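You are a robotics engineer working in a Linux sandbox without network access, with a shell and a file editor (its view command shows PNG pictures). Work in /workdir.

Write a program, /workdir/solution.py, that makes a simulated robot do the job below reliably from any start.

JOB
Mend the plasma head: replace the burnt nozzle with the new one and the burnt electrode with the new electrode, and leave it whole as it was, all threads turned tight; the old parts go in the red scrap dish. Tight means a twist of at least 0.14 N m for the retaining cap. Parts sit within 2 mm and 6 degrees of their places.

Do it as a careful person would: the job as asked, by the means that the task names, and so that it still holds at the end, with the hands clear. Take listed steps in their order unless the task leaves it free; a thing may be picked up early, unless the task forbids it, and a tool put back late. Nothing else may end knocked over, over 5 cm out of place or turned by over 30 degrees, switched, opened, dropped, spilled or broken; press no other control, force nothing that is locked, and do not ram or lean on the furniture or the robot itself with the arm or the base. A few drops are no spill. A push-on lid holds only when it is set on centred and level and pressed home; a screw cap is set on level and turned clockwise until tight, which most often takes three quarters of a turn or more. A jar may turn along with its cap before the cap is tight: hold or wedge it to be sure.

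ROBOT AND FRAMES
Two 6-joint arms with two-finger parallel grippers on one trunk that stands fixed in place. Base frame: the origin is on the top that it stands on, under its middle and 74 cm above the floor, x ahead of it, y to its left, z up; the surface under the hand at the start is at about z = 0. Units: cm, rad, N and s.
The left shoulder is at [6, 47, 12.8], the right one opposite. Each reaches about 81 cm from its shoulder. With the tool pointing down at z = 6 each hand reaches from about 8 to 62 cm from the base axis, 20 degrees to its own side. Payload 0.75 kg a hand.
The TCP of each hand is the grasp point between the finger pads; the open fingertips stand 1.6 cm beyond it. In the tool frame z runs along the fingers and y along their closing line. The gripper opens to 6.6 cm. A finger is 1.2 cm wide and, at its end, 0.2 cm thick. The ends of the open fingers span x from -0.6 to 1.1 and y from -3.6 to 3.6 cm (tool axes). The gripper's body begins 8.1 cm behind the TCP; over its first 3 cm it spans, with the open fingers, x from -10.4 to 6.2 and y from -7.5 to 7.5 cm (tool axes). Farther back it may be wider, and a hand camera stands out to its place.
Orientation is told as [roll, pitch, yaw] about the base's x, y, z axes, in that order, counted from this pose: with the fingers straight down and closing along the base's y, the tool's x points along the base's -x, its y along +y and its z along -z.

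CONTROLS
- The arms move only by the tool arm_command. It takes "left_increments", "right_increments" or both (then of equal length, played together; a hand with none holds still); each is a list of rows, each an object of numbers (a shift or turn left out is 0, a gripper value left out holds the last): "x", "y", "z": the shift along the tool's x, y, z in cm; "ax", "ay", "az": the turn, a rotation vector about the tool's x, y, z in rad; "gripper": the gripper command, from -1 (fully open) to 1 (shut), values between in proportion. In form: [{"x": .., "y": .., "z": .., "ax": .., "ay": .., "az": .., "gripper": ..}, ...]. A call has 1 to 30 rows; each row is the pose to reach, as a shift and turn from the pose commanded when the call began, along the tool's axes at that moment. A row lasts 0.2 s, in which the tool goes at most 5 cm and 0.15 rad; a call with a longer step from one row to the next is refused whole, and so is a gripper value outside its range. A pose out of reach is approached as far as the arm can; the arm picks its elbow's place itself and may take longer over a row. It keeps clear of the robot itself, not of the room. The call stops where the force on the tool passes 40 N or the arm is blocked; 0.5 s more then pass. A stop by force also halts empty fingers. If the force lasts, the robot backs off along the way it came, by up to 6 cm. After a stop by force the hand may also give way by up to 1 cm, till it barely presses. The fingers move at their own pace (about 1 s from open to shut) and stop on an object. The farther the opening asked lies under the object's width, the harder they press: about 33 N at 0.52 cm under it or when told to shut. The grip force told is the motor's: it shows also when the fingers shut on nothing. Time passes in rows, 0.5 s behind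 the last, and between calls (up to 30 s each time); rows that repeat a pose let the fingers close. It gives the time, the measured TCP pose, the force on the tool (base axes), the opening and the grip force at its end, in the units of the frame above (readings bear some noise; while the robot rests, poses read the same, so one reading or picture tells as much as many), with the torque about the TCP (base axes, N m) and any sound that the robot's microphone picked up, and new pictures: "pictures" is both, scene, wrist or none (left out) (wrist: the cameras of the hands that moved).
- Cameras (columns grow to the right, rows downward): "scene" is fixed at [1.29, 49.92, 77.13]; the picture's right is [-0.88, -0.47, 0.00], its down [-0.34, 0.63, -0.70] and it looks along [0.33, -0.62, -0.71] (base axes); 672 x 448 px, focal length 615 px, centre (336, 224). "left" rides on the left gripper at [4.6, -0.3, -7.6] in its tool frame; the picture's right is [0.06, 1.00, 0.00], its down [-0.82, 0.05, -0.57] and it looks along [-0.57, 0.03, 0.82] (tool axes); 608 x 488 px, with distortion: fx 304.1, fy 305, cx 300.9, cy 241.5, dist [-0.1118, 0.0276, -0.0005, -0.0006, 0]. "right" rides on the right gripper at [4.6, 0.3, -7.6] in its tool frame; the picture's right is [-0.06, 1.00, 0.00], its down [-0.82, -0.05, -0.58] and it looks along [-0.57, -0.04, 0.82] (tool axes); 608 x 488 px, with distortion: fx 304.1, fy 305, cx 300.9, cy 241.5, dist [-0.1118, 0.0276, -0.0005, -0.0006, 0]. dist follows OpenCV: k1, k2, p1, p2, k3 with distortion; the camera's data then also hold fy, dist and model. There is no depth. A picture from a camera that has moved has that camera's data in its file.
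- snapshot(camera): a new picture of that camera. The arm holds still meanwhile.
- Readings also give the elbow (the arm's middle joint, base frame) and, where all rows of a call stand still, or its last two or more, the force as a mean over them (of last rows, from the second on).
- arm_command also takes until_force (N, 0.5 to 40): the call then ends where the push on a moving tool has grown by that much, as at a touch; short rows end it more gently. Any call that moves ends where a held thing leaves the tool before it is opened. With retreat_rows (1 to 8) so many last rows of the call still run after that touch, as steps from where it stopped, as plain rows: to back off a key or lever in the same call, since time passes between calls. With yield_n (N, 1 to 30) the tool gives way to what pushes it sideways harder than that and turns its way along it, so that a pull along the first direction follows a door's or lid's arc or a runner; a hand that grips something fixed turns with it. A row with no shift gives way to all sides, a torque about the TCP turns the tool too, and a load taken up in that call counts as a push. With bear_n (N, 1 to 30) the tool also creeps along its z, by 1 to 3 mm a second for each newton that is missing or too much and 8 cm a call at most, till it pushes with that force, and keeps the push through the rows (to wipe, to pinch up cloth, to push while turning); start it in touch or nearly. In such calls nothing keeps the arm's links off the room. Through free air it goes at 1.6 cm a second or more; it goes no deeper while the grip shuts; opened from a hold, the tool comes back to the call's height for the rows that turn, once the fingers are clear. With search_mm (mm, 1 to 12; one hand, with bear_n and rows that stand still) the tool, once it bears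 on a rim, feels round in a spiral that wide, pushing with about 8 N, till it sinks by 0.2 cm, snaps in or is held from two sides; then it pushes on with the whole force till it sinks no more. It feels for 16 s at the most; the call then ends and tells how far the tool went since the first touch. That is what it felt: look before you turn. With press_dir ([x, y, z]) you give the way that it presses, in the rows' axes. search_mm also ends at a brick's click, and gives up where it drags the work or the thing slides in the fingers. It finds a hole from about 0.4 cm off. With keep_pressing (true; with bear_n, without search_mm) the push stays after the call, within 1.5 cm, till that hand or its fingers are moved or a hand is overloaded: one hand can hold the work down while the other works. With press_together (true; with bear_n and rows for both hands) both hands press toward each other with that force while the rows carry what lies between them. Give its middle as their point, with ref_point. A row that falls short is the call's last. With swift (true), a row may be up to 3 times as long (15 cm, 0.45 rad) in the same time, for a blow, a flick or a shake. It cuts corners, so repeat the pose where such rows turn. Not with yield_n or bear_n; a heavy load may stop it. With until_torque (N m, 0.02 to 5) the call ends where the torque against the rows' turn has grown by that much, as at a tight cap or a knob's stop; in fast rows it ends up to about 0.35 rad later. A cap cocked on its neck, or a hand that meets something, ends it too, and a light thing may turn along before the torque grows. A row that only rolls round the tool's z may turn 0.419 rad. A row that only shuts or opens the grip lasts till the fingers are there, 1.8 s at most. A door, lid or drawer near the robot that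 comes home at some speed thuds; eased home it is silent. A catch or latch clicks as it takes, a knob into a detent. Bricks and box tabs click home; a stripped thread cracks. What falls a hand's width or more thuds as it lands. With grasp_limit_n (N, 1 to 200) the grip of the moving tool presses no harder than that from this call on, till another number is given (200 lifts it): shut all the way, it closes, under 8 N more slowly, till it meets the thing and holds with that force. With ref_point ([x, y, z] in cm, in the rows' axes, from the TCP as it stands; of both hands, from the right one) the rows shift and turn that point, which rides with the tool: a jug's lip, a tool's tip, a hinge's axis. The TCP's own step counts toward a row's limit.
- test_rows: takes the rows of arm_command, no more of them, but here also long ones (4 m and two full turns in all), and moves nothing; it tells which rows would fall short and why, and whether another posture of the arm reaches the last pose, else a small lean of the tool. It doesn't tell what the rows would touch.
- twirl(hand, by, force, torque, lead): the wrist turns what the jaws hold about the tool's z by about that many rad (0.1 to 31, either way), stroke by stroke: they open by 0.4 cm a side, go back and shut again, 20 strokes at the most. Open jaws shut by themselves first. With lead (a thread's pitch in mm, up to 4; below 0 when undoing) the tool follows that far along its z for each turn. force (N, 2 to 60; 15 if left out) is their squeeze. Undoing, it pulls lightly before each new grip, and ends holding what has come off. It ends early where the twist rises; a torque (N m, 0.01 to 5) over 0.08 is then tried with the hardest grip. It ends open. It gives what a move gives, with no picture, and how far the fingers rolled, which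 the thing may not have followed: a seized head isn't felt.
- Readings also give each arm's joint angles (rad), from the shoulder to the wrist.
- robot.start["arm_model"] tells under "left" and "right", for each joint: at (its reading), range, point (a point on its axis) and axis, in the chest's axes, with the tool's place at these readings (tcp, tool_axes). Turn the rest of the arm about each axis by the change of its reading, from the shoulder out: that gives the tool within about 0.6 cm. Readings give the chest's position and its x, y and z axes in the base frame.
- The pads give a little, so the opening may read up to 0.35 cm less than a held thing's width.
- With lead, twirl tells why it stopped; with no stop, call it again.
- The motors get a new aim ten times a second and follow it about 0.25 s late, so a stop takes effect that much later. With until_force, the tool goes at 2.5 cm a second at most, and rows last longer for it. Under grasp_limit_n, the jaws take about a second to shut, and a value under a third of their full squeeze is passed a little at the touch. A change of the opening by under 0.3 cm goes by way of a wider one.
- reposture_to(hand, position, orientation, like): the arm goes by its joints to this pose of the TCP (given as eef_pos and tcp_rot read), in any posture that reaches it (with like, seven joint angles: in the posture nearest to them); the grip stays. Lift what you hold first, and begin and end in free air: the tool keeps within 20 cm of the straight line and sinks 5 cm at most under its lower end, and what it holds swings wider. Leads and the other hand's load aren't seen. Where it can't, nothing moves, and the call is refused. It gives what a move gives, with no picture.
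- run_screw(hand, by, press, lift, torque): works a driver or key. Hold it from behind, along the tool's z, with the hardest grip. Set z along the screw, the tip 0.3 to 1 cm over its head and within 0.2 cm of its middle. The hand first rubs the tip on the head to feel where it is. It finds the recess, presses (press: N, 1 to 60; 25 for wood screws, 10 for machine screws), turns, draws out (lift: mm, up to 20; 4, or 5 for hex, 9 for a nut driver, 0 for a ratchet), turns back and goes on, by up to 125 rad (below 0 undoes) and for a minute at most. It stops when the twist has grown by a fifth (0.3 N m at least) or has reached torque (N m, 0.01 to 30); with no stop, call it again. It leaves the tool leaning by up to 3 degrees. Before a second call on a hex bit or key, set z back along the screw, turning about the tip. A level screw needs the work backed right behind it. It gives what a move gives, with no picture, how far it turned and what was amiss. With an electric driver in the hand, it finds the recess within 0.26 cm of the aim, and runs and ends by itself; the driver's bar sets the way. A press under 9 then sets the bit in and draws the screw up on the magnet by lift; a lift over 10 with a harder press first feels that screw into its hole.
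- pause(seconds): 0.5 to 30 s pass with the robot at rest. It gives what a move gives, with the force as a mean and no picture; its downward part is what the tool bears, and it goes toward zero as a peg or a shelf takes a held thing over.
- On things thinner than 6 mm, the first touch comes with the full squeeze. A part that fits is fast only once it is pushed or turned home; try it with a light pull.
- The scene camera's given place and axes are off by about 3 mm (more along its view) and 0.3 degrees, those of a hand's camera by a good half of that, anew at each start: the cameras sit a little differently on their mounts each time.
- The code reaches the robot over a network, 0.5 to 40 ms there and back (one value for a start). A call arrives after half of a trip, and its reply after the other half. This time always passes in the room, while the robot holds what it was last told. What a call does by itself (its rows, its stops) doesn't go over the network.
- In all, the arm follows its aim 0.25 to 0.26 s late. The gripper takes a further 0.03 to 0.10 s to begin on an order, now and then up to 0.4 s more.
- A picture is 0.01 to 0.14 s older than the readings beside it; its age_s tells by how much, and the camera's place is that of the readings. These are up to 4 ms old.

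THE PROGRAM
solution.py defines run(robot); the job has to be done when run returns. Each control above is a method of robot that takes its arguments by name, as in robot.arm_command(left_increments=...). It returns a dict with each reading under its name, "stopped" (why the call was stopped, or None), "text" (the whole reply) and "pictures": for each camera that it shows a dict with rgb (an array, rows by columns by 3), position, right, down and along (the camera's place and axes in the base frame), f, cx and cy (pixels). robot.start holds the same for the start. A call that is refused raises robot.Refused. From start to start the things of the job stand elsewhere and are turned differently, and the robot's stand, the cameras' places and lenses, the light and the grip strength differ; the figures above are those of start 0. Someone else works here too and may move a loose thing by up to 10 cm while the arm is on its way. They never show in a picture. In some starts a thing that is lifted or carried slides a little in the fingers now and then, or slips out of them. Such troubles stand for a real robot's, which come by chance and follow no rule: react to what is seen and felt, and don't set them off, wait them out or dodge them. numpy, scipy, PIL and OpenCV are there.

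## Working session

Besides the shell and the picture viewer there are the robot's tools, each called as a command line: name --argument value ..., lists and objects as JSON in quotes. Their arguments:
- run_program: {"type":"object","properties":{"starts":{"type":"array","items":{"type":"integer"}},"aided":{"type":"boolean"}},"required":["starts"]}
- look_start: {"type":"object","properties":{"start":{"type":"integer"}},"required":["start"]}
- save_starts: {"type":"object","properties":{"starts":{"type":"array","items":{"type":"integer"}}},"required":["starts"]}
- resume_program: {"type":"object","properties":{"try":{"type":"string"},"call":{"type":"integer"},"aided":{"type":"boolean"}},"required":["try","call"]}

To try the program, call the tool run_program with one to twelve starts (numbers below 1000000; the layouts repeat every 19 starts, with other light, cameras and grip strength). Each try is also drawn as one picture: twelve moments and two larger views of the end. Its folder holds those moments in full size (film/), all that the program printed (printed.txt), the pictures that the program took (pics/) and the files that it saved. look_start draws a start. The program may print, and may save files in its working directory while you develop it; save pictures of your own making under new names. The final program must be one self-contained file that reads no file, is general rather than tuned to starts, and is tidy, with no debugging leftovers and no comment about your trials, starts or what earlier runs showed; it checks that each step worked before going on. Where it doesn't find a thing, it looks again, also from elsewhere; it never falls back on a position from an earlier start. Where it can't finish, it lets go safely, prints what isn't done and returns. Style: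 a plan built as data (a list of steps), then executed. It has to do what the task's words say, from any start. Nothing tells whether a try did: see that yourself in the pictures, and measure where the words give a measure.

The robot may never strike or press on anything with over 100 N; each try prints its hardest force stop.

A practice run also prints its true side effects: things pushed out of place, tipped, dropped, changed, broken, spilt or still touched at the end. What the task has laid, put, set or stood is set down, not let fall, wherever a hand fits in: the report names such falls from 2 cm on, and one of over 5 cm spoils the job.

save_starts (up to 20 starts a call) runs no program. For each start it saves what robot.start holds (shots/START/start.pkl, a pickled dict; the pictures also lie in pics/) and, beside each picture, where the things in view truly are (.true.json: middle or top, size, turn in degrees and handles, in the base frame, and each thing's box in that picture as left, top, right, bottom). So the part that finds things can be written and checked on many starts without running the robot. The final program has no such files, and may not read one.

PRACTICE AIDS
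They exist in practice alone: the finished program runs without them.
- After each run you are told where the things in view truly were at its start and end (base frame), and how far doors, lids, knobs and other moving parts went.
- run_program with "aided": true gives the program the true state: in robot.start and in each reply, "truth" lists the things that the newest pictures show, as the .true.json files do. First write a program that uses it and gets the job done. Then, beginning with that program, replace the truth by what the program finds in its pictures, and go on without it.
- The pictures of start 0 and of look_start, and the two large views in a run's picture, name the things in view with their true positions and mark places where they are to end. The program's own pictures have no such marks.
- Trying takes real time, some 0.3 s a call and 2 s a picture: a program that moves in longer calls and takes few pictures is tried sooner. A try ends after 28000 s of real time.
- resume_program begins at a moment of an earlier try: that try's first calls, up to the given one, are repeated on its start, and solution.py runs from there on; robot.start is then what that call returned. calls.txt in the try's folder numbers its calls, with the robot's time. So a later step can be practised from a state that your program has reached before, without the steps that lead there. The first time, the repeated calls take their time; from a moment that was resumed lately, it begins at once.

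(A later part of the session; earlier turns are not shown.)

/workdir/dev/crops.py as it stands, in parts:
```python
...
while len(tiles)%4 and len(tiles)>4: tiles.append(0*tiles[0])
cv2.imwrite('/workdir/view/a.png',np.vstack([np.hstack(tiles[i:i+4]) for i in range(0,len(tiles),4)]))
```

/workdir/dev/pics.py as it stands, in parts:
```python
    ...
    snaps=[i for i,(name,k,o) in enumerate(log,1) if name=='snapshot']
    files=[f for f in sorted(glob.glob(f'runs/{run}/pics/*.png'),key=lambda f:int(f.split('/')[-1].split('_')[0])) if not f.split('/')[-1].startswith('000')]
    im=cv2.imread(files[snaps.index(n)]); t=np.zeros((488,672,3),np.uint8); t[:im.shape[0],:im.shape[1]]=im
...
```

run_program --starts '[5001,5002,5003,5004,5005,5006,5007,5008,5009,5010,5011,5012]' --aided false

```text
start 5001: the program ran to its end; ended at 359 s after 255 calls; force stops 0; side effects: none; picture: runs/043_start5001/film.png
truly, at the start (base frame, cm): plasma head middle [33.8, 10.4, 5.6], turned -103.0 degrees; new electrode middle [38.4, -20.7, 2.8], turned 72.0 degrees; new nozzle middle [9.0, -8.3, 2.0], turned -101.0 degrees; retaining cap middle [33.8, 10.4, 12.3], turned -103.0 degrees; burnt nozzle middle [33.8, 10.4, 13.9], turned -103.0 degrees; red scrap dish top [31.6, 27.5, 0.4], turned -99.0 degrees; red scrap dish middle [31.6, 27.5, 1.4], turned -99.0 degrees; green spares tray middle [34.0, -16.2, 1.2], turned -120.0 degrees; die spring middle [12.0, 13.0, 1.1], turned -85.0 degrees; head leaflet middle [60.7, 10.7, 13.3], turned -91.0 degrees; insulating bush middle [22.0, 49.0, 1.3], turned -94.0 degrees; die spring middle [10.0, -21.0, 1.1], turned -99.0 degrees
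truly, at the end (base frame, cm): plasma head middle [33.8, 10.4, 5.6], turned -103.0 degrees; new nozzle middle [33.8, 10.4, 13.9], turned -161.0 degrees; retaining cap middle [33.8, 10.4, 12.3], turned -46.0 degrees; burnt nozzle middle [33.9, 25.7, 2.4], turned -66.0 degrees; burnt electrode middle [30.5, 28.5, 2.7], turned -88.0 degrees; red scrap dish top [31.6, 27.5, 0.4], turned -99.0 degrees; insulating bush middle [22.0, 49.0, 1.3], turned -94.0 degrees; red scrap dish middle [31.6, 27.5, 1.4], turned -99.0 degrees; green spares tray middle [34.0, -16.2, 1.2], turned -120.0 degrees; die spring middle [10.0, -21.0, 1.1], turned -99.0 degrees
The head is mended.

start 5002: the program ran to its end; ended at 357 s after 264 calls; force stops 0; side effects: none; picture: runs/043_start5002/film.png
truly, at the start (base frame, cm): plasma head middle [35.6, -0.6, 5.6], turned -62.0 degrees; new electrode middle [20.1, -10.4, 2.3], turned -133.0 degrees; new nozzle middle [29.6, -22.8, 2.5], turned -17.0 degrees; retaining cap middle [35.6, -0.6, 12.3], turned -62.0 degrees; burnt nozzle middle [35.6, -0.6, 13.9], turned -62.0 degrees; red scrap dish top [25.2, 19.2, 0.4], turned -81.0 degrees; green spares tray middle [25.8, -26.5, 1.2], turned -61.0 degrees; red scrap dish middle [25.2, 19.2, 1.4], turned -81.0 degrees; head leaflet middle [59.0, -0.5, 13.3], turned -89.0 degrees; die spring middle [12.0, 3.0, 1.1], turned -85.0 degrees; die spring middle [10.0, -31.0, 1.1], turned -99.0 degrees; insulating bush middle [22.0, 39.0, 1.3], turned -94.0 degrees
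truly, at the end (base frame, cm): plasma head middle [35.6, -0.6, 5.6], turned -62.0 degrees; swirl ring middle [35.7, -0.6, 11.4], turned -62.0 degrees; new nozzle middle [35.6, -0.6, 14.0], turned -15.0 degrees; retaining cap middle [35.6, -0.6, 12.3], turned -4.0 degrees; burnt nozzle middle [27.2, 16.8, 2.4], turned -60.0 degrees; burnt electrode middle [24.6, 20.3, 2.7], turned -57.0 degrees; red scrap dish top [25.2, 19.2, 0.4], turned -81.0 degrees; insulating bush middle [22.0, 39.0, 1.3], turned -94.0 degrees; green spares tray middle [25.8, -26.5, 1.2], turned -61.0 degrees; red scrap dish middle [25.2, 19.2, 1.4], turned -81.0 degrees
The head is mended.

start 5003: the program ran to its end; ended at 362 s after 271 calls; force stops 0; side effects: none; picture: runs/043_start5003/film.png
truly, at the start (base frame, cm): plasma head middle [40.6, 11.0, 5.6], turned -79.0 degrees; new electrode middle [20.1, -8.0, 2.3], turned -51.0 degrees; new nozzle middle [31.0, -29.9, 2.0], turned -94.0 degrees; retaining cap middle [40.6, 11.0, 12.3], turned -79.0 degrees; burnt nozzle middle [40.6, 11.0, 13.9], turned -79.0 degrees; red scrap dish top [24.3, 13.4, 0.4], turned -4.0 degrees; red scrap dish middle [24.3, 13.4, 1.4], turned -4.0 degrees; green spares tray middle [34.4, -13.0, 1.2], turned -81.0 degrees; die spring middle [12.0, 13.0, 1.1], turned -85.0 degrees; head leaflet middle [59.6, 4.7, 13.3], turned -88.0 degrees; die spring middle [10.0, -21.0, 1.1], turned -99.0 degrees; insulating bush middle [22.0, 49.0, 1.3], turned -94.0 degrees
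truly, at the end (base frame, cm): plasma head middle [40.6, 11.0, 5.6], turned -79.0 degrees; new nozzle middle [40.5, 11.0, 13.9], turned -11.0 degrees; retaining cap middle [40.6, 11.0, 12.3], turned -75.0 degrees; burnt nozzle middle [25.8, 11.0, 2.4], turned -96.0 degrees; burnt electrode middle [23.5, 14.8, 2.7], turned -95.0 degrees; red scrap dish top [24.3, 13.4, 0.4], turned -4.0 degrees; insulating bush middle [22.0, 49.0, 1.3], turned -94.0 degrees; die spring middle [10.0, -21.0, 1.1], turned -99.0 degrees; green spares tray middle [34.4, -13.0, 1.2], turned -81.0 degrees; red scrap dish middle [24.3, 13.4, 1.4], turned -4.0 degrees
The head is mended.

start 5004: the program ran to its end; ended at 349 s after 252 calls; force stops 0; side effects: none; picture: runs/043_start5004/film.png
truly, at the start (base frame, cm): plasma head middle [35.4, 7.9, 5.6], turned -146.0 degrees; new electrode middle [37.8, -17.2, 2.8], turned 6.0 degrees; new nozzle middle [28.1, -18.5, 2.5], turned -138.0 degrees; retaining cap middle [35.4, 7.9, 12.3], turned -146.0 degrees; burnt nozzle middle [35.4, 7.9, 13.9], turned -146.0 degrees; red scrap dish top [24.0, 27.0, 0.4], turned -95.0 degrees; green spares tray middle [34.9, -14.4, 1.2], turned -122.0 degrees; red scrap dish middle [24.0, 27.0, 1.4], turned -95.0 degrees; head leaflet middle [59.6, 14.5, 13.3], turned -89.0 degrees; die spring middle [10.0, -21.0, 1.1], turned -99.0 degrees; die spring middle [12.0, 13.0, 1.1], turned -85.0 degrees; insulating bush middle [22.0, 49.0, 1.3], turned -94.0 degrees
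truly, at the end (base frame, cm): plasma head middle [35.4, 7.9, 5.6], turned -146.0 degrees; new nozzle middle [35.4, 7.9, 13.9], turned -89.0 degrees; retaining cap middle [35.4, 7.9, 12.3], turned -145.0 degrees; burnt nozzle middle [26.1, 24.9, 2.4], turned -138.0 degrees; burnt electrode middle [23.1, 28.1, 2.7], turned -138.0 degrees; red scrap dish top [24.0, 27.0, 0.4], turned -95.0 degrees; insulating bush middle [22.0, 49.0, 1.3], turned -94.0 degrees; red scrap dish middle [24.0, 27.0, 1.4], turned -95.0 degrees; green spares tray middle [34.9, -14.4, 1.2], turned -122.0 degrees; die spring middle [10.0, -21.0, 1.1], turned -99.0 degrees; head leaflet middle [59.6, 14.5, 13.3], turned -89.0 degrees; die spring middle [12.0, 13.0, 1.1], turned -85.0 degrees
The head is mended.

start 5005: the program ran to its end; ended at 385 s after 283 calls; force stops 0; side effects: none; picture: runs/043_start5005/film.png
truly, at the start (base frame, cm): plasma head middle [37.9, -2.5, 5.6], turned -96.0 degrees; new electrode middle [26.6, -17.8, 2.8], turned 123.0 degrees; new nozzle middle [25.7, -31.2, 2.5], turned -88.0 degrees; retaining cap middle [37.9, -2.5, 12.3], turned -96.0 degrees; burnt nozzle middle [37.9, -2.5, 13.9], turned -96.0 degrees; red scrap dish top [28.7, 21.2, 0.4], turned -99.0 degrees; green spares tray middle [24.2, -26.4, 1.2], turned -61.0 degrees; red scrap dish middle [28.7, 21.2, 1.4], turned -99.0 degrees; head leaflet middle [60.1, -5.4, 13.3], turned -85.0 degrees; die spring middle [12.0, 3.0, 1.1], turned -85.0 degrees; die spring middle [10.0, -31.0, 1.1], turned -99.0 degrees; insulating bush middle [22.0, 39.0, 1.3], turned -94.0 degrees
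truly, at the end (base frame, cm): plasma head middle [38.0, -2.9, 5.6], turned -98.0 degrees; swirl ring middle [37.9, -2.9, 11.4], turned -98.0 degrees; new electrode middle [38.0, -2.8, 12.3], turned 129.0 degrees; new nozzle middle [38.0, -2.9, 13.9], turned -64.0 degrees; retaining cap middle [38.0, -2.9, 12.3], turned 154.0 degrees; burnt nozzle middle [31.2, 18.3, 2.4], turned -96.0 degrees; burnt electrode middle [27.7, 22.1, 2.7], turned -87.0 degrees; red scrap dish top [28.7, 21.2, 0.4], turned -99.0 degrees; green spares tray middle [24.2, -26.4, 1.2], turned -61.0 degrees; red scrap dish middle [28.7, 21.2, 1.4], turned -99.0 degrees; die spring middle [10.0, -31.0, 1.1], turned -99.0 degrees
The head is mended.

start 5006: the program ran to its end; ended at 345 s after 245 calls; force stops 0; side effects: none; picture: runs/043_start5006/film.png
truly, at the start (base frame, cm): plasma head middle [24.2, -1.7, 5.6], turned -73.0 degrees; new electrode middle [27.0, -28.4, 2.8], turned -28.0 degrees; new nozzle middle [37.6, -23.3, 2.5], turned -71.0 degrees; retaining cap middle [24.2, -1.7, 12.3], turned -73.0 degrees; burnt nozzle middle [24.2, -1.7, 13.9], turned -73.0 degrees; red scrap dish top [33.8, 21.3, 0.4], turned -116.0 degrees; green spares tray middle [34.1, -27.8, 1.2], turned -115.0 degrees; red scrap dish middle [33.8, 21.3, 1.4], turned -116.0 degrees; head leaflet middle [59.0, -2.6, 13.3], turned -93.0 degrees; die spring middle [12.0, 3.0, 1.1], turned -85.0 degrees; die spring middle [10.0, -31.0, 1.1], turned -99.0 degrees
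truly, at the end (base frame, cm): plasma head middle [24.2, -1.7, 5.6], turned -73.0 degrees; new nozzle middle [24.2, -1.7, 13.9], turned -39.0 degrees; retaining cap middle [24.2, -1.7, 12.3], turned -38.0 degrees; burnt nozzle middle [36.0, 19.3, 2.4], turned -28.0 degrees; burnt electrode middle [32.6, 22.3, 2.7], turned -48.0 degrees; red scrap dish top [33.8, 21.3, 0.4], turned -116.0 degrees; green spares tray middle [34.1, -27.8, 1.2], turned -115.0 degrees; red scrap dish middle [33.8, 21.3, 1.4], turned -116.0 degrees; die spring middle [10.0, -31.0, 1.1], turned -99.0 degrees
The head is mended.

start 5007: the program ran to its end; ended at 358 s after 259 calls; force stops 0; side effects: none; picture: runs/043_start5007/film.png
truly, at the start (base frame, cm): plasma head middle [31.9, -0.8, 5.6], turned -90.0 degrees; new electrode middle [35.6, -22.8, 2.8], turned 7.0 degrees; new nozzle middle [32.5, -17.1, 2.5], turned 121.0 degrees; retaining cap middle [31.9, -0.8, 12.3], turned -90.0 degrees; burnt nozzle middle [31.9, -0.8, 13.9], turned -90.0 degrees; red scrap dish top [25.4, 21.2, 0.4], turned -74.0 degrees; red scrap dish middle [25.4, 21.2, 1.4], turned -74.0 degrees; green spares tray middle [31.8, -23.8, 1.2], turned -80.0 degrees; head leaflet middle [57.4, -10.4, 13.3], turned -76.0 degrees; die spring middle [12.0, 3.0, 1.1], turned -85.0 degrees; insulating bush middle [22.0, 39.0, 1.3], turned -94.0 degrees
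truly, at the end (base frame, cm): plasma head middle [31.9, -0.8, 5.6], turned -91.0 degrees; swirl ring middle [31.9, -0.8, 11.4], turned -92.0 degrees; new nozzle middle [31.9, -0.8, 14.0], turned 135.0 degrees; retaining cap middle [31.9, -0.8, 12.3], turned -36.0 degrees; burnt nozzle middle [27.2, 19.0, 2.4], turned -81.0 degrees; burnt electrode middle [24.6, 22.5, 2.7], turned -81.0 degrees; red scrap dish top [25.4, 21.2, 0.4], turned -74.0 degrees; insulating bush middle [22.0, 39.0, 1.3], turned -94.0 degrees; green spares tray middle [31.8, -23.8, 1.2], turned -80.0 degrees; red scrap dish middle [25.4, 21.2, 1.4], turned -74.0 degrees
The head is mended.

start 5008: the program ran to its end; ended at 353 s after 269 calls; force stops 0; side effects: none; picture: runs/043_start5008/film.png
truly, at the start (base frame, cm): plasma head middle [33.8, -1.0, 5.6], turned -115.0 degrees; new electrode middle [39.1, -29.4, 2.8], turned -7.0 degrees; new nozzle middle [20.3, -21.0, 2.0], turned 12.0 degrees; retaining cap middle [33.8, -1.0, 12.3], turned -115.0 degrees; burnt nozzle middle [33.8, -1.0, 13.9], turned -115.0 degrees; red scrap dish top [25.9, 21.1, 0.4], turned -91.0 degrees; green spares tray middle [33.3, -27.0, 1.2], turned -80.0 degrees; red scrap dish middle [25.9, 21.1, 1.4], turned -91.0 degrees; head leaflet middle [58.5, -3.7, 13.3], turned -94.0 degrees; die spring middle [12.0, 3.0, 1.1], turned -85.0 degrees; die spring middle [10.0, -31.0, 1.1], turned -99.0 degrees; insulating bush middle [22.0, 39.0, 1.3], turned -94.0 degrees
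truly, at the end (base frame, cm): plasma head middle [33.8, -1.0, 5.6], turned -115.0 degrees; swirl ring middle [33.8, -1.0, 11.4], turned -115.0 degrees; new nozzle middle [33.8, -1.1, 13.9], turned 8.0 degrees; retaining cap middle [33.8, -1.0, 12.3], turned -90.0 degrees; burnt nozzle middle [27.5, 18.8, 2.4], turned -108.0 degrees; burnt electrode middle [25.1, 22.3, 2.7], turned -109.0 degrees; red scrap dish top [25.9, 21.1, 0.4], turned -91.0 degrees; insulating bush middle [22.0, 39.0, 1.3], turned -94.0 degrees; green spares tray middle [33.3, -27.0, 1.2], turned -80.0 degrees; red scrap dish middle [25.9, 21.1, 1.4], turned -91.0 degrees; die spring middle [10.0, -31.0, 1.1], turned -99.0 degrees
The head is mended.

start 5009: the program ran to its end; ended at 364 s after 272 calls; force stops 0; side effects: none; picture: runs/043_start5009/film.png
truly, at the start (base frame, cm): plasma head middle [38.1, -0.9, 5.6], turned -58.0 degrees; new electrode middle [32.2, -24.0, 2.8], turned -173.0 degrees; new nozzle middle [24.7, 0.5, 2.0], turned 24.0 degrees; retaining cap middle [38.1, -0.9, 12.3], turned -58.0 degrees; burnt nozzle middle [38.1, -0.9, 13.9], turned -58.0 degrees; red scrap dish top [25.9, 18.6, 0.4], turned -110.0 degrees; green spares tray middle [35.2, -25.0, 1.2], turned -94.0 degrees; red scrap dish middle [25.9, 18.6, 1.4], turned -110.0 degrees; head leaflet middle [58.3, -4.8, 13.3], turned -90.0 degrees; die spring middle [12.0, 3.0, 1.1], turned -85.0 degrees; die spring middle [10.0, -31.0, 1.1], turned -99.0 degrees; insulating bush middle [22.0, 39.0, 1.3], turned -94.0 degrees
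truly, at the end (base frame, cm): plasma head middle [38.1, -0.9, 5.6], turned -58.0 degrees; swirl ring middle [38.0, -0.8, 11.4], turned -59.0 degrees; new nozzle middle [38.0, -0.8, 13.9], turned 9.0 degrees; retaining cap middle [38.1, -0.9, 12.3], turned 1.0 degrees; burnt nozzle middle [27.6, 16.4, 2.4], turned -60.0 degrees; burnt electrode middle [25.2, 19.8, 2.7], turned -65.0 degrees; red scrap dish top [25.9, 18.6, 0.4], turned -110.0 degrees; insulating bush middle [22.0, 39.0, 1.3], turned -94.0 degrees; green spares tray middle [35.2, -25.0, 1.2], turned -94.0 degrees; die spring middle [10.0, -31.0, 1.1], turned -99.0 degrees; red scrap dish middle [25.9, 18.6, 1.4], turned -110.0 degrees
The head is mended.

start 5010: the program ran to its end; ended at 376 s after 279 calls; force stops 0; side effects: none; picture: runs/043_start5010/film.png
truly, at the start (base frame, cm): plasma head middle [39.0, 7.4, 5.6], turned -41.0 degrees; new electrode middle [34.5, -20.4, 2.8], turned -148.0 degrees; new nozzle middle [16.7, -8.2, 2.0], turned 0.0 degrees; retaining cap middle [39.0, 7.4, 12.3], turned -41.0 degrees; burnt nozzle middle [39.0, 7.4, 13.9], turned -41.0 degrees; red scrap dish top [26.8, 26.3, 0.4], turned -84.0 degrees; green spares tray middle [28.7, -17.8, 1.2], turned -86.0 degrees; red scrap dish middle [26.8, 26.3, 1.4], turned -84.0 degrees; head leaflet middle [60.0, 10.2, 13.3], turned -91.0 degrees; insulating bush middle [22.0, 49.0, 1.3], turned -94.0 degrees
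truly, at the end (base frame, cm): plasma head middle [39.0, 7.4, 5.6], turned -41.0 degrees; new nozzle middle [38.9, 7.4, 13.9], turned 28.0 degrees; retaining cap middle [39.0, 7.4, 12.3], turned 14.0 degrees; burnt nozzle middle [28.8, 24.4, 2.4], turned -28.0 degrees; burnt electrode middle [25.9, 27.1, 2.7], turned -34.0 degrees; red scrap dish top [26.8, 26.3, 0.4], turned -84.0 degrees; insulating bush middle [22.0, 49.0, 1.3], turned -94.0 degrees; red scrap dish middle [26.8, 26.3, 1.4], turned -84.0 degrees; green spares tray middle [28.7, -17.8, 1.2], turned -86.0 degrees
The head is mended.

start 5011: the program ran to its end; ended at 357 s after 257 calls; force stops 0; side effects: none; picture: runs/043_start5011/film.png
truly, at the start (base frame, cm): plasma head middle [39.7, 8.3, 5.6], turned -98.0 degrees; new electrode middle [15.5, 4.1, 2.3], turned 18.0 degrees; new nozzle middle [31.9, -26.3, 2.0], turned -167.0 degrees; retaining cap middle [39.7, 8.3, 12.3], turned -98.0 degrees; burnt nozzle middle [39.7, 8.3, 13.9], turned -98.0 degrees; red scrap dish top [25.3, 26.5, 0.4], turned -81.0 degrees; red scrap dish middle [25.3, 26.5, 1.4], turned -81.0 degrees; green spares tray middle [34.3, -11.3, 1.2], turned -89.0 degrees; die spring middle [12.0, 13.0, 1.1], turned -85.0 degrees; head leaflet middle [60.3, 8.7, 13.3], turned -92.0 degrees; insulating bush middle [22.0, 49.0, 1.3], turned -94.0 degrees
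truly, at the end (base frame, cm): plasma head middle [39.7, 8.3, 5.6], turned -98.0 degrees; new nozzle middle [39.7, 8.4, 13.9], turned -106.0 degrees; retaining cap middle [39.7, 8.3, 12.3], turned -39.0 degrees; burnt nozzle middle [27.2, 24.4, 2.4], turned -89.0 degrees; burnt electrode middle [24.3, 27.7, 2.7], turned -99.0 degrees; red scrap dish top [25.3, 26.5, 0.4], turned -81.0 degrees; insulating bush middle [22.0, 49.0, 1.3], turned -94.0 degrees; red scrap dish middle [25.3, 26.5, 1.4], turned -81.0 degrees; green spares tray middle [34.3, -11.3, 1.2], turned -89.0 degrees
Trying to unscrew the cap: the head has been moved.
The head is mended.

start 5012: the program ran to its end; ended at 359 s after 261 calls; force stops 0; side effects: none; picture: runs/043_start5012/film.png
truly, at the start (base frame, cm): plasma head middle [20.7, 1.5, 5.6], turned -88.0 degrees; new electrode middle [28.0, -12.7, 2.3], turned 83.0 degrees; new nozzle middle [33.2, -12.9, 2.0], turned -102.0 degrees; retaining cap middle [20.7, 1.5, 12.3], turned -88.0 degrees; burnt nozzle middle [20.7, 1.5, 13.9], turned -88.0 degrees; red scrap dish top [28.4, 17.8, 0.4], turned -85.0 degrees; red scrap dish middle [28.4, 17.8, 1.4], turned -85.0 degrees; head leaflet middle [55.0, 7.7, 13.3], turned -101.0 degrees; green spares tray middle [37.6, -28.1, 1.2], turned -63.0 degrees; die spring middle [12.0, 3.0, 1.1], turned -85.0 degrees; die spring middle [10.0, -31.0, 1.1], turned -99.0 degrees; insulating bush middle [22.0, 39.0, 1.3], turned -94.0 degrees
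truly, at the end (base frame, cm): plasma head middle [20.9, 1.6, 5.6], turned -87.0 degrees; new nozzle middle [20.9, 1.6, 13.9], turned -80.0 degrees; retaining cap middle [20.9, 1.6, 12.3], turned -93.0 degrees; burnt nozzle middle [30.4, 15.6, 2.4], turned -67.0 degrees; burnt electrode middle [27.7, 18.9, 2.7], turned -65.0 degrees; red scrap dish top [28.4, 17.8, 0.4], turned -85.0 degrees; insulating bush middle [22.0, 39.0, 1.3], turned -94.0 degrees; green spares tray middle [37.6, -28.1, 1.2], turned -63.0 degrees; die spring middle [10.0, -31.0, 1.1], turned -99.0 degrees; red scrap dish middle [28.4, 17.8, 1.4], turned -85.0 degrees
The head is mended.
```

```bash
cd /workdir && cat > dev/ends.py <<'E'
# ends.py RUN: the last hand picture of each try, cut round the head
import sys, glob, json, cv2, numpy as np
tiles=[]
for d in sorted(glob.glob(f'/workdir/runs/{sys.argv[1]}_start*')):
    f=sorted(glob.glob(d+'/pics/*.png'),key=lambda f:int(f.split('/')[-1].split('_')[0]))[-1]
    t=cv2.resize(cv2.imread(f)[:330,135:465],(320,320)); t=np.clip(255*(t/255.)**.8,0,255).astype(np.uint8)
    cv2.putText(t,d.split('start')[-1],(5,15),0,.5,(0,0,255),2); tiles.append(t)
cv2.imwrite('/workdir/view/a.png',np.vstack([np.hstack(tiles[i:i+4]) for i in range(0,len(tiles),4)]))
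E
python3 dev/ends.py 043
```

```text
(no output)
```

View /workdir/view/a.png

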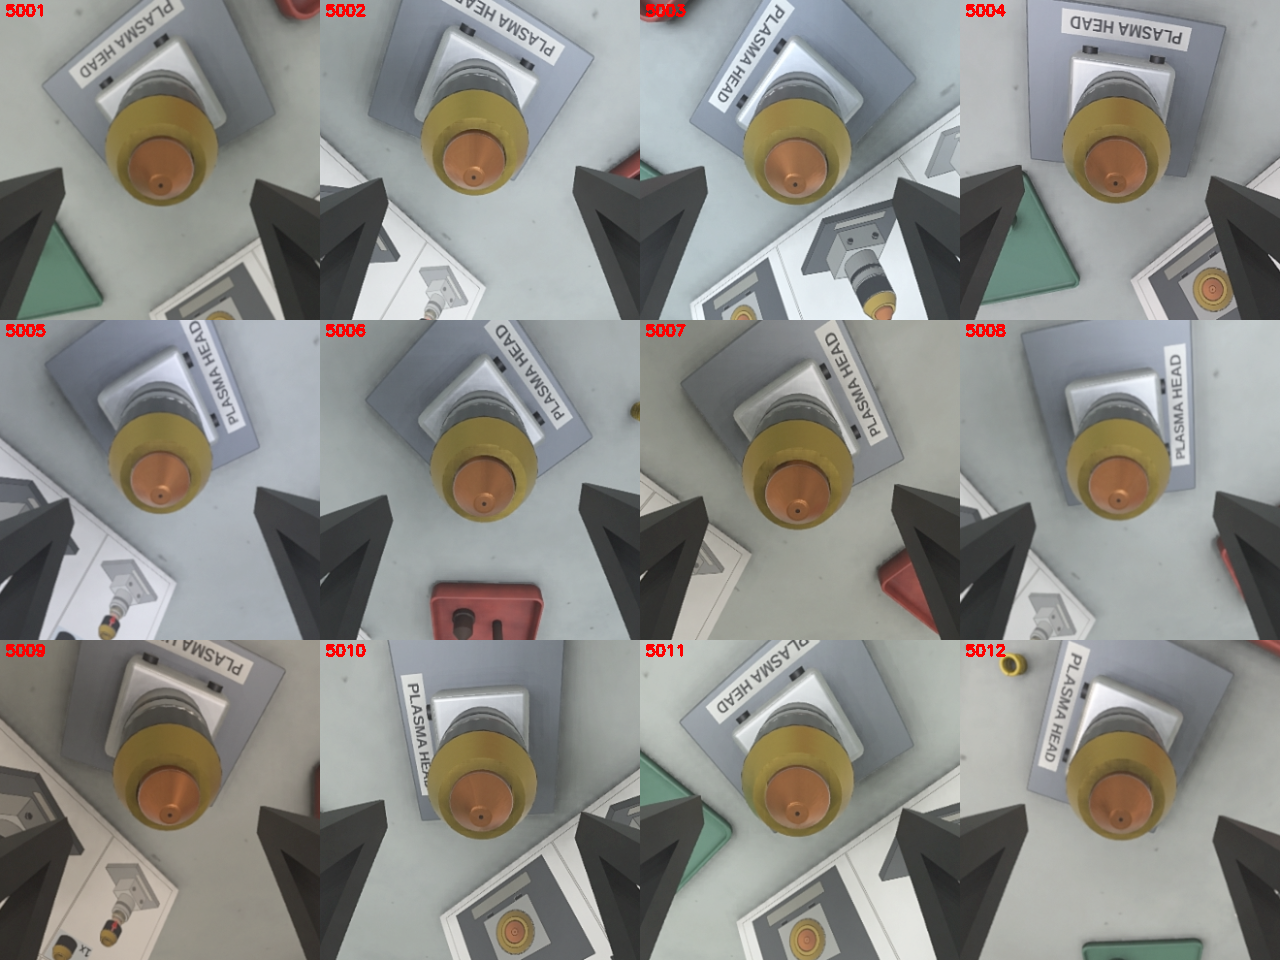

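View /workdir/runs/043_start5005/film.png

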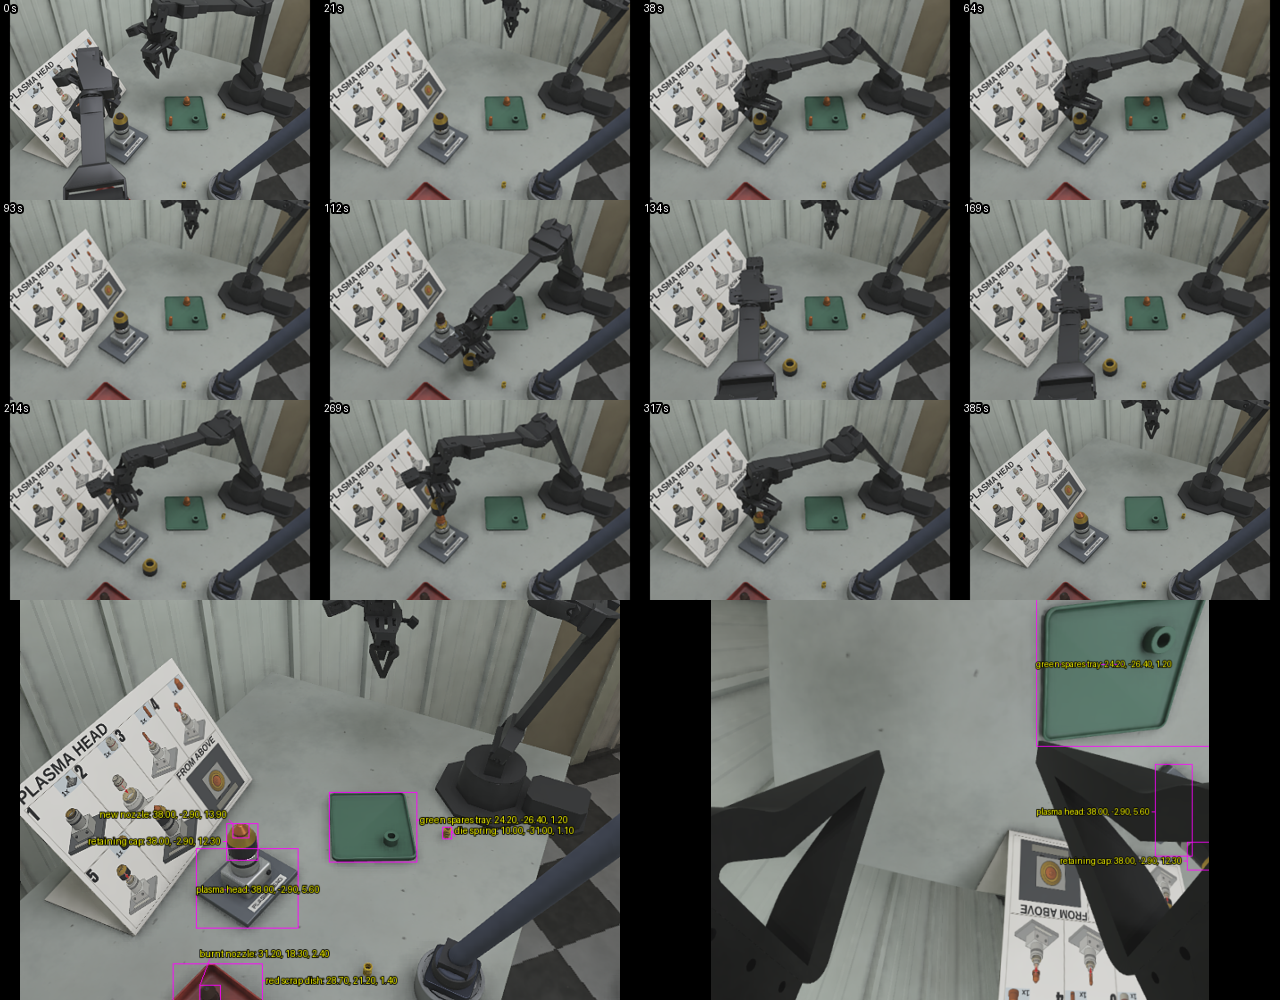

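run_program --starts '[5013,5014,5015,5016,5017,5018,5019,5020,5021,5022,5023,5024]' --aided false

```text
start 5013: the program ran to its end; ended at 338 s after 241 calls; force stops 0; side effects: none; picture: runs/044_start5013/film.png
truly, at the start (base frame, cm): plasma head middle [30.1, 9.7, 5.6], turned -96.0 degrees; new electrode middle [30.7, -21.3, 2.8], turned 51.0 degrees; new nozzle middle [13.3, 8.2, 2.0], turned 20.0 degrees; retaining cap middle [30.1, 9.7, 12.3], turned -96.0 degrees; burnt nozzle middle [30.1, 9.7, 13.9], turned -96.0 degrees; red scrap dish top [35.6, 30.9, 0.4], turned -75.0 degrees; green spares tray middle [27.6, -18.0, 1.2], turned -77.0 degrees; head leaflet middle [56.4, 6.1, 13.3], turned -87.0 degrees; die spring middle [12.0, 13.0, 1.1], turned -85.0 degrees; red scrap dish middle [35.6, 30.9, 1.4], turned -75.0 degrees; die spring middle [10.0, -21.0, 1.1], turned -99.0 degrees; insulating bush middle [22.0, 49.0, 1.3], turned -94.0 degrees
truly, at the end (base frame, cm): plasma head middle [30.1, 9.7, 5.6], turned -96.0 degrees; new nozzle middle [30.1, 9.7, 13.9], turned 62.0 degrees; retaining cap middle [30.1, 9.7, 12.3], turned -38.0 degrees; burnt nozzle middle [38.1, 29.5, 2.4], turned -68.0 degrees; burnt electrode middle [34.3, 31.5, 2.7], turned -69.0 degrees; red scrap dish top [35.6, 30.9, 0.4], turned -75.0 degrees; insulating bush middle [22.0, 49.0, 1.3], turned -94.0 degrees; red scrap dish middle [35.6, 30.9, 1.4], turned -75.0 degrees; green spares tray middle [27.6, -18.0, 1.2], turned -77.0 degrees; die spring middle [10.0, -21.0, 1.1], turned -99.0 degrees
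The head is mended.

start 5014: the program ran to its end; ended at 379 s after 291 calls; force stops 0; side effects: none; picture: runs/044_start5014/film.png
truly, at the start (base frame, cm): plasma head middle [35.6, -1.2, 5.6], turned -48.0 degrees; new electrode middle [14.5, -10.9, 2.3], turned -1.0 degrees; new nozzle middle [27.9, -26.8, 2.5], turned -118.0 degrees; retaining cap middle [35.6, -1.2, 12.3], turned -48.0 degrees; burnt nozzle middle [35.6, -1.2, 13.9], turned -48.0 degrees; red scrap dish top [31.1, 20.6, 0.4], turned -98.0 degrees; green spares tray middle [34.5, -25.3, 1.2], turned -124.0 degrees; red scrap dish middle [31.1, 20.6, 1.4], turned -98.0 degrees; die spring middle [12.0, 3.0, 1.1], turned -85.0 degrees; head leaflet middle [61.5, -4.4, 13.3], turned -88.0 degrees; die spring middle [10.0, -31.0, 1.1], turned -99.0 degrees; insulating bush middle [22.0, 39.0, 1.3], turned -94.0 degrees
truly, at the end (base frame, cm): plasma head middle [35.6, -1.2, 5.6], turned -48.0 degrees; new nozzle middle [35.5, -1.2, 13.9], turned -109.0 degrees; retaining cap middle [35.6, -1.2, 12.3], turned -14.0 degrees; burnt nozzle middle [33.0, 18.4, 2.4], turned -33.0 degrees; burnt electrode middle [30.2, 21.4, 2.7], turned -35.0 degrees; red scrap dish top [31.1, 20.5, 0.4], turned -98.0 degrees; insulating bush middle [22.0, 39.0, 1.3], turned -94.0 degrees; green spares tray middle [34.5, -25.3, 1.2], turned -124.0 degrees; red scrap dish middle [31.1, 20.5, 1.4], turned -98.0 degrees; die spring middle [10.0, -31.0, 1.1], turned -99.0 degrees
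The head is mended.

start 5015: the program ran to its end; ended at 367 s after 262 calls; force stops 0; side effects: none; picture: runs/044_start5015/film.png
truly, at the start (base frame, cm): plasma head middle [21.9, 7.1, 5.6], turned -74.0 degrees; new electrode middle [32.1, -13.0, 2.8], turned 67.0 degrees; new nozzle middle [27.4, -27.7, 2.0], turned 169.0 degrees; retaining cap middle [21.9, 7.1, 12.3], turned -74.0 degrees; burnt nozzle middle [21.9, 7.1, 13.9], turned -74.0 degrees; red scrap dish top [27.3, 30.0, 0.4], turned -81.0 degrees; red scrap dish middle [27.3, 30.0, 1.4], turned -81.0 degrees; green spares tray middle [26.9, -17.2, 1.2], turned -86.0 degrees; die spring middle [12.0, 13.0, 1.1], turned -85.0 degrees; head leaflet middle [61.0, 18.7, 13.3], turned -87.0 degrees; die spring middle [10.0, -21.0, 1.1], turned -99.0 degrees; insulating bush middle [22.0, 49.0, 1.3], turned -94.0 degrees
truly, at the end (base frame, cm): plasma head middle [21.9, 7.1, 5.6], turned -74.0 degrees; new nozzle middle [21.9, 7.1, 13.9], turned -159.0 degrees; retaining cap middle [21.9, 7.1, 12.3], turned 18.0 degrees; burnt nozzle middle [29.7, 28.1, 2.4], turned -42.0 degrees; burnt electrode middle [26.0, 31.2, 2.7], turned -45.0 degrees; red scrap dish top [27.3, 30.0, 0.4], turned -81.0 degrees; insulating bush middle [22.0, 49.0, 1.3], turned -94.0 degrees; red scrap dish middle [27.3, 30.0, 1.4], turned -81.0 degrees; green spares tray middle [26.9, -17.2, 1.2], turned -86.0 degrees; head leaflet middle [61.0, 18.7, 13.3], turned -87.0 degrees
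Trying to unscrew the cap: the head has been moved.
The head is mended.

start 5016: the program ran to its end; ended at 326 s after 239 calls; force stops 0; side effects: none; picture: runs/044_start5016/film.png
truly, at the start (base frame, cm): plasma head middle [30.6, -2.8, 5.6], turned -59.0 degrees; new electrode middle [34.3, -27.9, 2.8], turned -148.0 degrees; new nozzle middle [20.1, -20.7, 2.0], turned 42.0 degrees; retaining cap middle [30.6, -2.8, 12.3], turned -59.0 degrees; burnt nozzle middle [30.6, -2.8, 13.9], turned -59.0 degrees; red scrap dish top [30.1, 19.6, 0.4], turned -83.0 degrees; head leaflet middle [51.6, 8.1, 13.3], turned -92.0 degrees; green spares tray middle [36.2, -28.0, 1.2], turned -94.0 degrees; red scrap dish middle [30.1, 19.6, 1.4], turned -83.0 degrees; die spring middle [12.0, 3.0, 1.1], turned -85.0 degrees; insulating bush middle [22.0, 39.0, 1.3], turned -94.0 degrees
truly, at the end (base frame, cm): plasma head middle [30.6, -2.8, 5.6], turned -59.0 degrees; new nozzle middle [30.6, -2.8, 14.0], turned 43.0 degrees; retaining cap middle [30.6, -2.8, 12.3], turned 1.0 degrees; burnt nozzle middle [31.8, 17.3, 2.4], turned -46.0 degrees; burnt electrode middle [29.2, 20.7, 2.7], turned -44.0 degrees; red scrap dish top [30.1, 19.6, 0.4], turned -83.0 degrees; insulating bush middle [22.0, 39.0, 1.3], turned -94.0 degrees; green spares tray middle [36.2, -28.0, 1.2], turned -94.0 degrees; red scrap dish middle [30.1, 19.6, 1.4], turned -83.0 degrees
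The head is mended.

start 5017: the program ran to its end; ended at 352 s after 252 calls; force stops 0; side effects: none; picture: runs/044_start5017/film.png
truly, at the start (base frame, cm): plasma head middle [36.8, 7.8, 5.6], turned -86.0 degrees; new electrode middle [21.7, -26.0, 2.3], turned 176.0 degrees; new nozzle middle [15.5, -23.2, 2.0], turned -142.0 degrees; retaining cap middle [36.8, 7.8, 12.3], turned -86.0 degrees; burnt nozzle middle [36.8, 7.8, 13.9], turned -86.0 degrees; red scrap dish top [28.5, 27.7, 0.4], turned -63.0 degrees; red scrap dish middle [28.5, 27.7, 1.4], turned -63.0 degrees; green spares tray middle [33.9, -13.4, 1.2], turned -91.0 degrees; die spring middle [12.0, 13.0, 1.1], turned -85.0 degrees; head leaflet middle [59.4, 10.9, 13.3], turned -86.0 degrees; die spring middle [10.0, -21.0, 1.1], turned -99.0 degrees; insulating bush middle [22.0, 49.0, 1.3], turned -94.0 degrees
truly, at the end (base frame, cm): plasma head middle [36.8, 7.8, 5.6], turned -86.0 degrees; new nozzle middle [36.8, 7.8, 13.9], turned -105.0 degrees; retaining cap middle [36.8, 7.8, 12.3], turned -32.0 degrees; burnt nozzle middle [30.7, 25.9, 2.4], turned -95.0 degrees; burnt electrode middle [27.6, 28.5, 2.7], turned -75.0 degrees; red scrap dish top [28.5, 27.7, 0.4], turned -63.0 degrees; insulating bush middle [22.0, 49.0, 1.3], turned -94.0 degrees; red scrap dish middle [28.5, 27.7, 1.4], turned -63.0 degrees; die spring middle [10.0, -21.0, 1.1], turned -99.0 degrees; green spares tray middle [33.9, -13.4, 1.2], turned -91.0 degrees
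The head is mended.

start 5018: the program ran to its end; ended at 348 s after 243 calls; force stops 0; side effects: none; picture: runs/044_start5018/film.png
truly, at the start (base frame, cm): plasma head middle [25.9, 4.6, 5.6], turned -94.0 degrees; new electrode middle [10.7, -10.7, 2.3], turned 169.0 degrees; new nozzle middle [31.3, -21.0, 2.5], turned -85.0 degrees; retaining cap middle [25.9, 4.6, 12.3], turned -94.0 degrees; burnt nozzle middle [25.9, 4.6, 13.9], turned -94.0 degrees; red scrap dish top [25.6, 29.4, 0.4], turned -80.0 degrees; green spares tray middle [33.2, -15.3, 1.2], turned -95.0 degrees; red scrap dish middle [25.6, 29.4, 1.4], turned -80.0 degrees; head leaflet middle [56.5, 16.8, 13.3], turned -96.0 degrees; die spring middle [12.0, 13.0, 1.1], turned -85.0 degrees; die spring middle [10.0, -21.0, 1.1], turned -99.0 degrees; insulating bush middle [22.0, 49.0, 1.3], turned -94.0 degrees
truly, at the end (base frame, cm): plasma head middle [25.9, 4.6, 5.6], turned -94.0 degrees; new nozzle middle [25.9, 4.6, 13.9], turned -64.0 degrees; retaining cap middle [25.9, 4.6, 12.3], turned -34.0 degrees; burnt nozzle middle [27.9, 27.4, 2.4], turned -71.0 degrees; burnt electrode middle [24.7, 30.3, 2.7], turned -71.0 degrees; red scrap dish top [25.6, 29.4, 0.4], turned -80.0 degrees; insulating bush middle [22.0, 49.0, 1.3], turned -94.0 degrees; red scrap dish middle [25.6, 29.4, 1.4], turned -80.0 degrees; green spares tray middle [33.2, -15.3, 1.2], turned -95.0 degrees; head leaflet middle [56.5, 16.8, 13.3], turned -96.0 degrees; die spring middle [10.0, -21.0, 1.1], turned -99.0 degrees
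The head is mended.

start 5019: the program ran to its end; ended at 348 s after 265 calls; force stops 0; side effects: none; picture: runs/044_start5019/film.png
truly, at the start (base frame, cm): plasma head middle [35.9, 8.3, 5.6], turned -121.0 degrees; new electrode middle [13.8, -22.7, 2.3], turned -17.0 degrees; new nozzle middle [14.0, 8.3, 2.0], turned 67.0 degrees; retaining cap middle [35.9, 8.3, 12.3], turned -121.0 degrees; burnt nozzle middle [35.9, 8.3, 13.9], turned -121.0 degrees; red scrap dish top [36.5, 30.3, 0.4], turned -86.0 degrees; red scrap dish middle [36.5, 30.3, 1.4], turned -86.0 degrees; green spares tray middle [38.2, -16.1, 1.2], turned -109.0 degrees; head leaflet middle [61.0, 7.0, 13.3], turned -90.0 degrees; die spring middle [12.0, 13.0, 1.1], turned -85.0 degrees; insulating bush middle [22.0, 49.0, 1.3], turned -94.0 degrees; die spring middle [10.0, -21.0, 1.1], turned -99.0 degrees
truly, at the end (base frame, cm): plasma head middle [35.9, 8.3, 5.6], turned -121.0 degrees; new nozzle middle [35.9, 8.4, 13.9], turned 81.0 degrees; retaining cap middle [35.9, 8.3, 12.3], turned -64.0 degrees; burnt nozzle middle [39.1, 29.0, 2.4], turned -104.0 degrees; burnt electrode middle [35.1, 31.1, 2.7], turned -101.0 degrees; red scrap dish top [36.5, 30.3, 0.4], turned -86.0 degrees; insulating bush middle [22.0, 49.0, 1.3], turned -94.0 degrees; red scrap dish middle [36.5, 30.3, 1.4], turned -86.0 degrees; green spares tray middle [38.2, -16.1, 1.2], turned -109.0 degrees; die spring middle [10.0, -21.0, 1.1], turned -99.0 degrees
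The head is mended.

start 5020: the program ran to its end; ended at 357 s after 253 calls; force stops 0; side effects: none; picture: runs/044_start5020/film.png
truly, at the start (base frame, cm): plasma head middle [33.8, 10.4, 5.6], turned -103.0 degrees; new electrode middle [38.4, -20.7, 2.8], turned 72.0 degrees; new nozzle middle [9.0, -8.3, 2.0], turned -101.0 degrees; retaining cap middle [33.8, 10.4, 12.3], turned -103.0 degrees; burnt nozzle middle [33.8, 10.4, 13.9], turned -103.0 degrees; red scrap dish top [31.6, 27.5, 0.4], turned -99.0 degrees; red scrap dish middle [31.6, 27.5, 1.4], turned -99.0 degrees; green spares tray middle [34.0, -16.2, 1.2], turned -120.0 degrees; die spring middle [12.0, 13.0, 1.1], turned -85.0 degrees; insulating bush middle [22.0, 49.0, 1.3], turned -94.0 degrees; head leaflet middle [60.7, 10.7, 13.3], turned -91.0 degrees; die spring middle [10.0, -21.0, 1.1], turned -99.0 degrees
truly, at the end (base frame, cm): plasma head middle [33.8, 10.4, 5.6], turned -103.0 degrees; new nozzle middle [33.8, 10.4, 13.9], turned -162.0 degrees; retaining cap middle [33.8, 10.4, 12.3], turned -43.0 degrees; burnt nozzle middle [34.0, 25.8, 2.4], turned -65.0 degrees; burnt electrode middle [30.4, 28.3, 2.7], turned -90.0 degrees; red scrap dish top [31.6, 27.5, 0.4], turned -99.0 degrees; insulating bush middle [22.0, 49.0, 1.3], turned -94.0 degrees; red scrap dish middle [31.6, 27.5, 1.4], turned -99.0 degrees; green spares tray middle [34.0, -16.2, 1.2], turned -120.0 degrees; die spring middle [10.0, -21.0, 1.1], turned -99.0 degrees
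The head is mended.

start 5021: the program ran to its end; ended at 348 s after 252 calls; force stops 0; side effects: none; picture: runs/044_start5021/film.png
truly, at the start (base frame, cm): plasma head middle [35.6, -0.6, 5.6], turned -62.0 degrees; new electrode middle [20.1, -10.4, 2.3], turned -133.0 degrees; new nozzle middle [29.6, -22.8, 2.5], turned -17.0 degrees; retaining cap middle [35.6, -0.6, 12.3], turned -62.0 degrees; burnt nozzle middle [35.6, -0.6, 13.9], turned -62.0 degrees; red scrap dish top [25.2, 19.2, 0.4], turned -81.0 degrees; red scrap dish middle [25.2, 19.2, 1.4], turned -81.0 degrees; green spares tray middle [25.8, -26.5, 1.2], turned -61.0 degrees; die spring middle [12.0, 3.0, 1.1], turned -85.0 degrees; head leaflet middle [59.0, -0.5, 13.3], turned -89.0 degrees; insulating bush middle [22.0, 39.0, 1.3], turned -94.0 degrees
truly, at the end (base frame, cm): plasma head middle [35.6, -0.6, 5.6], turned -62.0 degrees; swirl ring middle [35.6, -0.7, 11.4], turned -64.0 degrees; new nozzle middle [35.6, -0.7, 13.9], turned -10.0 degrees; retaining cap middle [35.6, -0.6, 12.3], turned -55.0 degrees; burnt nozzle middle [27.4, 16.6, 2.4], turned -59.0 degrees; burnt electrode middle [24.7, 20.2, 2.7], turned -58.0 degrees; red scrap dish top [25.2, 19.2, 0.4], turned -81.0 degrees; insulating bush middle [22.0, 39.0, 1.3], turned -94.0 degrees; green spares tray middle [25.8, -26.5, 1.2], turned -61.0 degrees; red scrap dish middle [25.2, 19.2, 1.4], turned -81.0 degrees
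The head is mended.

start 5022: the program ran to its end; ended at 363 s after 260 calls; force stops 0; side effects: none; picture: runs/044_start5022/film.png
truly, at the start (base frame, cm): plasma head middle [40.6, 11.0, 5.6], turned -79.0 degrees; new electrode middle [20.1, -8.0, 2.3], turned -51.0 degrees; new nozzle middle [31.0, -29.9, 2.0], turned -94.0 degrees; retaining cap middle [40.6, 11.0, 12.3], turned -79.0 degrees; burnt nozzle middle [40.6, 11.0, 13.9], turned -79.0 degrees; red scrap dish top [24.3, 13.4, 0.4], turned -4.0 degrees; green spares tray middle [34.4, -13.0, 1.2], turned -81.0 degrees; red scrap dish middle [24.3, 13.4, 1.4], turned -4.0 degrees; die spring middle [12.0, 13.0, 1.1], turned -85.0 degrees; head leaflet middle [59.6, 4.7, 13.3], turned -88.0 degrees; die spring middle [10.0, -21.0, 1.1], turned -99.0 degrees; insulating bush middle [22.0, 49.0, 1.3], turned -94.0 degrees
truly, at the end (base frame, cm): plasma head middle [40.6, 11.0, 5.6], turned -79.0 degrees; new nozzle middle [40.6, 11.0, 13.9], turned -8.0 degrees; retaining cap middle [40.6, 11.0, 12.3], turned -20.0 degrees; burnt nozzle middle [25.7, 10.8, 2.4], turned -96.0 degrees; burnt electrode middle [23.4, 14.9, 2.7], turned -95.0 degrees; red scrap dish top [24.3, 13.4, 0.4], turned -4.0 degrees; insulating bush middle [22.0, 49.0, 1.3], turned -94.0 degrees; die spring middle [10.0, -21.0, 1.1], turned -99.0 degrees; green spares tray middle [34.4, -13.0, 1.2], turned -81.0 degrees; red scrap dish middle [24.3, 13.4, 1.4], turned -4.0 degrees
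The head is mended.

start 5023: the program ran to its end; ended at 370 s after 277 calls; force stops 0; side effects: none; picture: runs/044_start5023/film.png
truly, at the start (base frame, cm): plasma head middle [35.4, 7.9, 5.6], turned -146.0 degrees; new electrode middle [37.8, -17.2, 2.8], turned 6.0 degrees; new nozzle middle [28.1, -18.5, 2.5], turned -138.0 degrees; retaining cap middle [35.4, 7.9, 12.3], turned -146.0 degrees; burnt nozzle middle [35.4, 7.9, 13.9], turned -146.0 degrees; red scrap dish top [24.0, 27.0, 0.4], turned -95.0 degrees; green spares tray middle [34.9, -14.4, 1.2], turned -122.0 degrees; red scrap dish middle [24.0, 27.0, 1.4], turned -95.0 degrees; die spring middle [12.0, 13.0, 1.1], turned -85.0 degrees; head leaflet middle [59.6, 14.5, 13.3], turned -89.0 degrees; insulating bush middle [22.0, 49.0, 1.3], turned -94.0 degrees
truly, at the end (base frame, cm): plasma head middle [35.4, 7.9, 5.6], turned -146.0 degrees; new nozzle middle [35.4, 8.0, 13.9], turned -88.0 degrees; retaining cap middle [35.4, 7.9, 12.3], turned -87.0 degrees; burnt nozzle middle [26.0, 25.1, 2.4], turned -139.0 degrees; burnt electrode middle [22.8, 28.3, 2.7], turned -140.0 degrees; red scrap dish top [24.0, 27.0, 0.4], turned -95.0 degrees; insulating bush middle [22.0, 49.0, 1.3], turned -94.0 degrees; red scrap dish middle [24.0, 27.0, 1.4], turned -95.0 degrees; green spares tray middle [34.9, -14.4, 1.2], turned -122.0 degrees; head leaflet middle [59.6, 14.5, 13.3], turned -89.0 degrees
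The head is mended.

start 5024: the program ran to its end; ended at 342 s after 247 calls; force stops 0; side effects: none; picture: runs/044_start5024/film.png
truly, at the start (base frame, cm): plasma head middle [37.9, -2.5, 5.6], turned -96.0 degrees; new electrode middle [26.6, -17.8, 2.8], turned 123.0 degrees; new nozzle middle [25.7, -31.2, 2.5], turned -88.0 degrees; retaining cap middle [37.9, -2.5, 12.3], turned -96.0 degrees; burnt nozzle middle [37.9, -2.5, 13.9], turned -96.0 degrees; red scrap dish top [28.7, 21.2, 0.4], turned -99.0 degrees; red scrap dish middle [28.7, 21.2, 1.4], turned -99.0 degrees; green spares tray middle [24.2, -26.4, 1.2], turned -61.0 degrees; die spring middle [12.0, 3.0, 1.1], turned -85.0 degrees; head leaflet middle [60.1, -5.4, 13.3], turned -85.0 degrees; die spring middle [10.0, -31.0, 1.1], turned -99.0 degrees; insulating bush middle [22.0, 39.0, 1.3], turned -94.0 degrees
truly, at the end (base frame, cm): plasma head middle [37.9, -2.5, 5.6], turned -96.0 degrees; swirl ring middle [37.9, -2.6, 11.4], turned -96.0 degrees; new nozzle middle [37.9, -2.6, 13.9], turned -73.0 degrees; retaining cap middle [37.9, -2.5, 12.3], turned -36.0 degrees; burnt nozzle middle [30.6, 18.9, 2.4], turned -89.0 degrees; burnt electrode middle [27.7, 22.3, 2.7], turned -88.0 degrees; red scrap dish top [28.7, 21.2, 0.4], turned -99.0 degrees; insulating bush middle [22.0, 39.0, 1.3], turned -94.0 degrees; green spares tray middle [24.2, -26.4, 1.2], turned -61.0 degrees; red scrap dish middle [28.7, 21.2, 1.4], turned -99.0 degrees; die spring middle [10.0, -31.0, 1.1], turned -99.0 degrees
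The head is mended.
```

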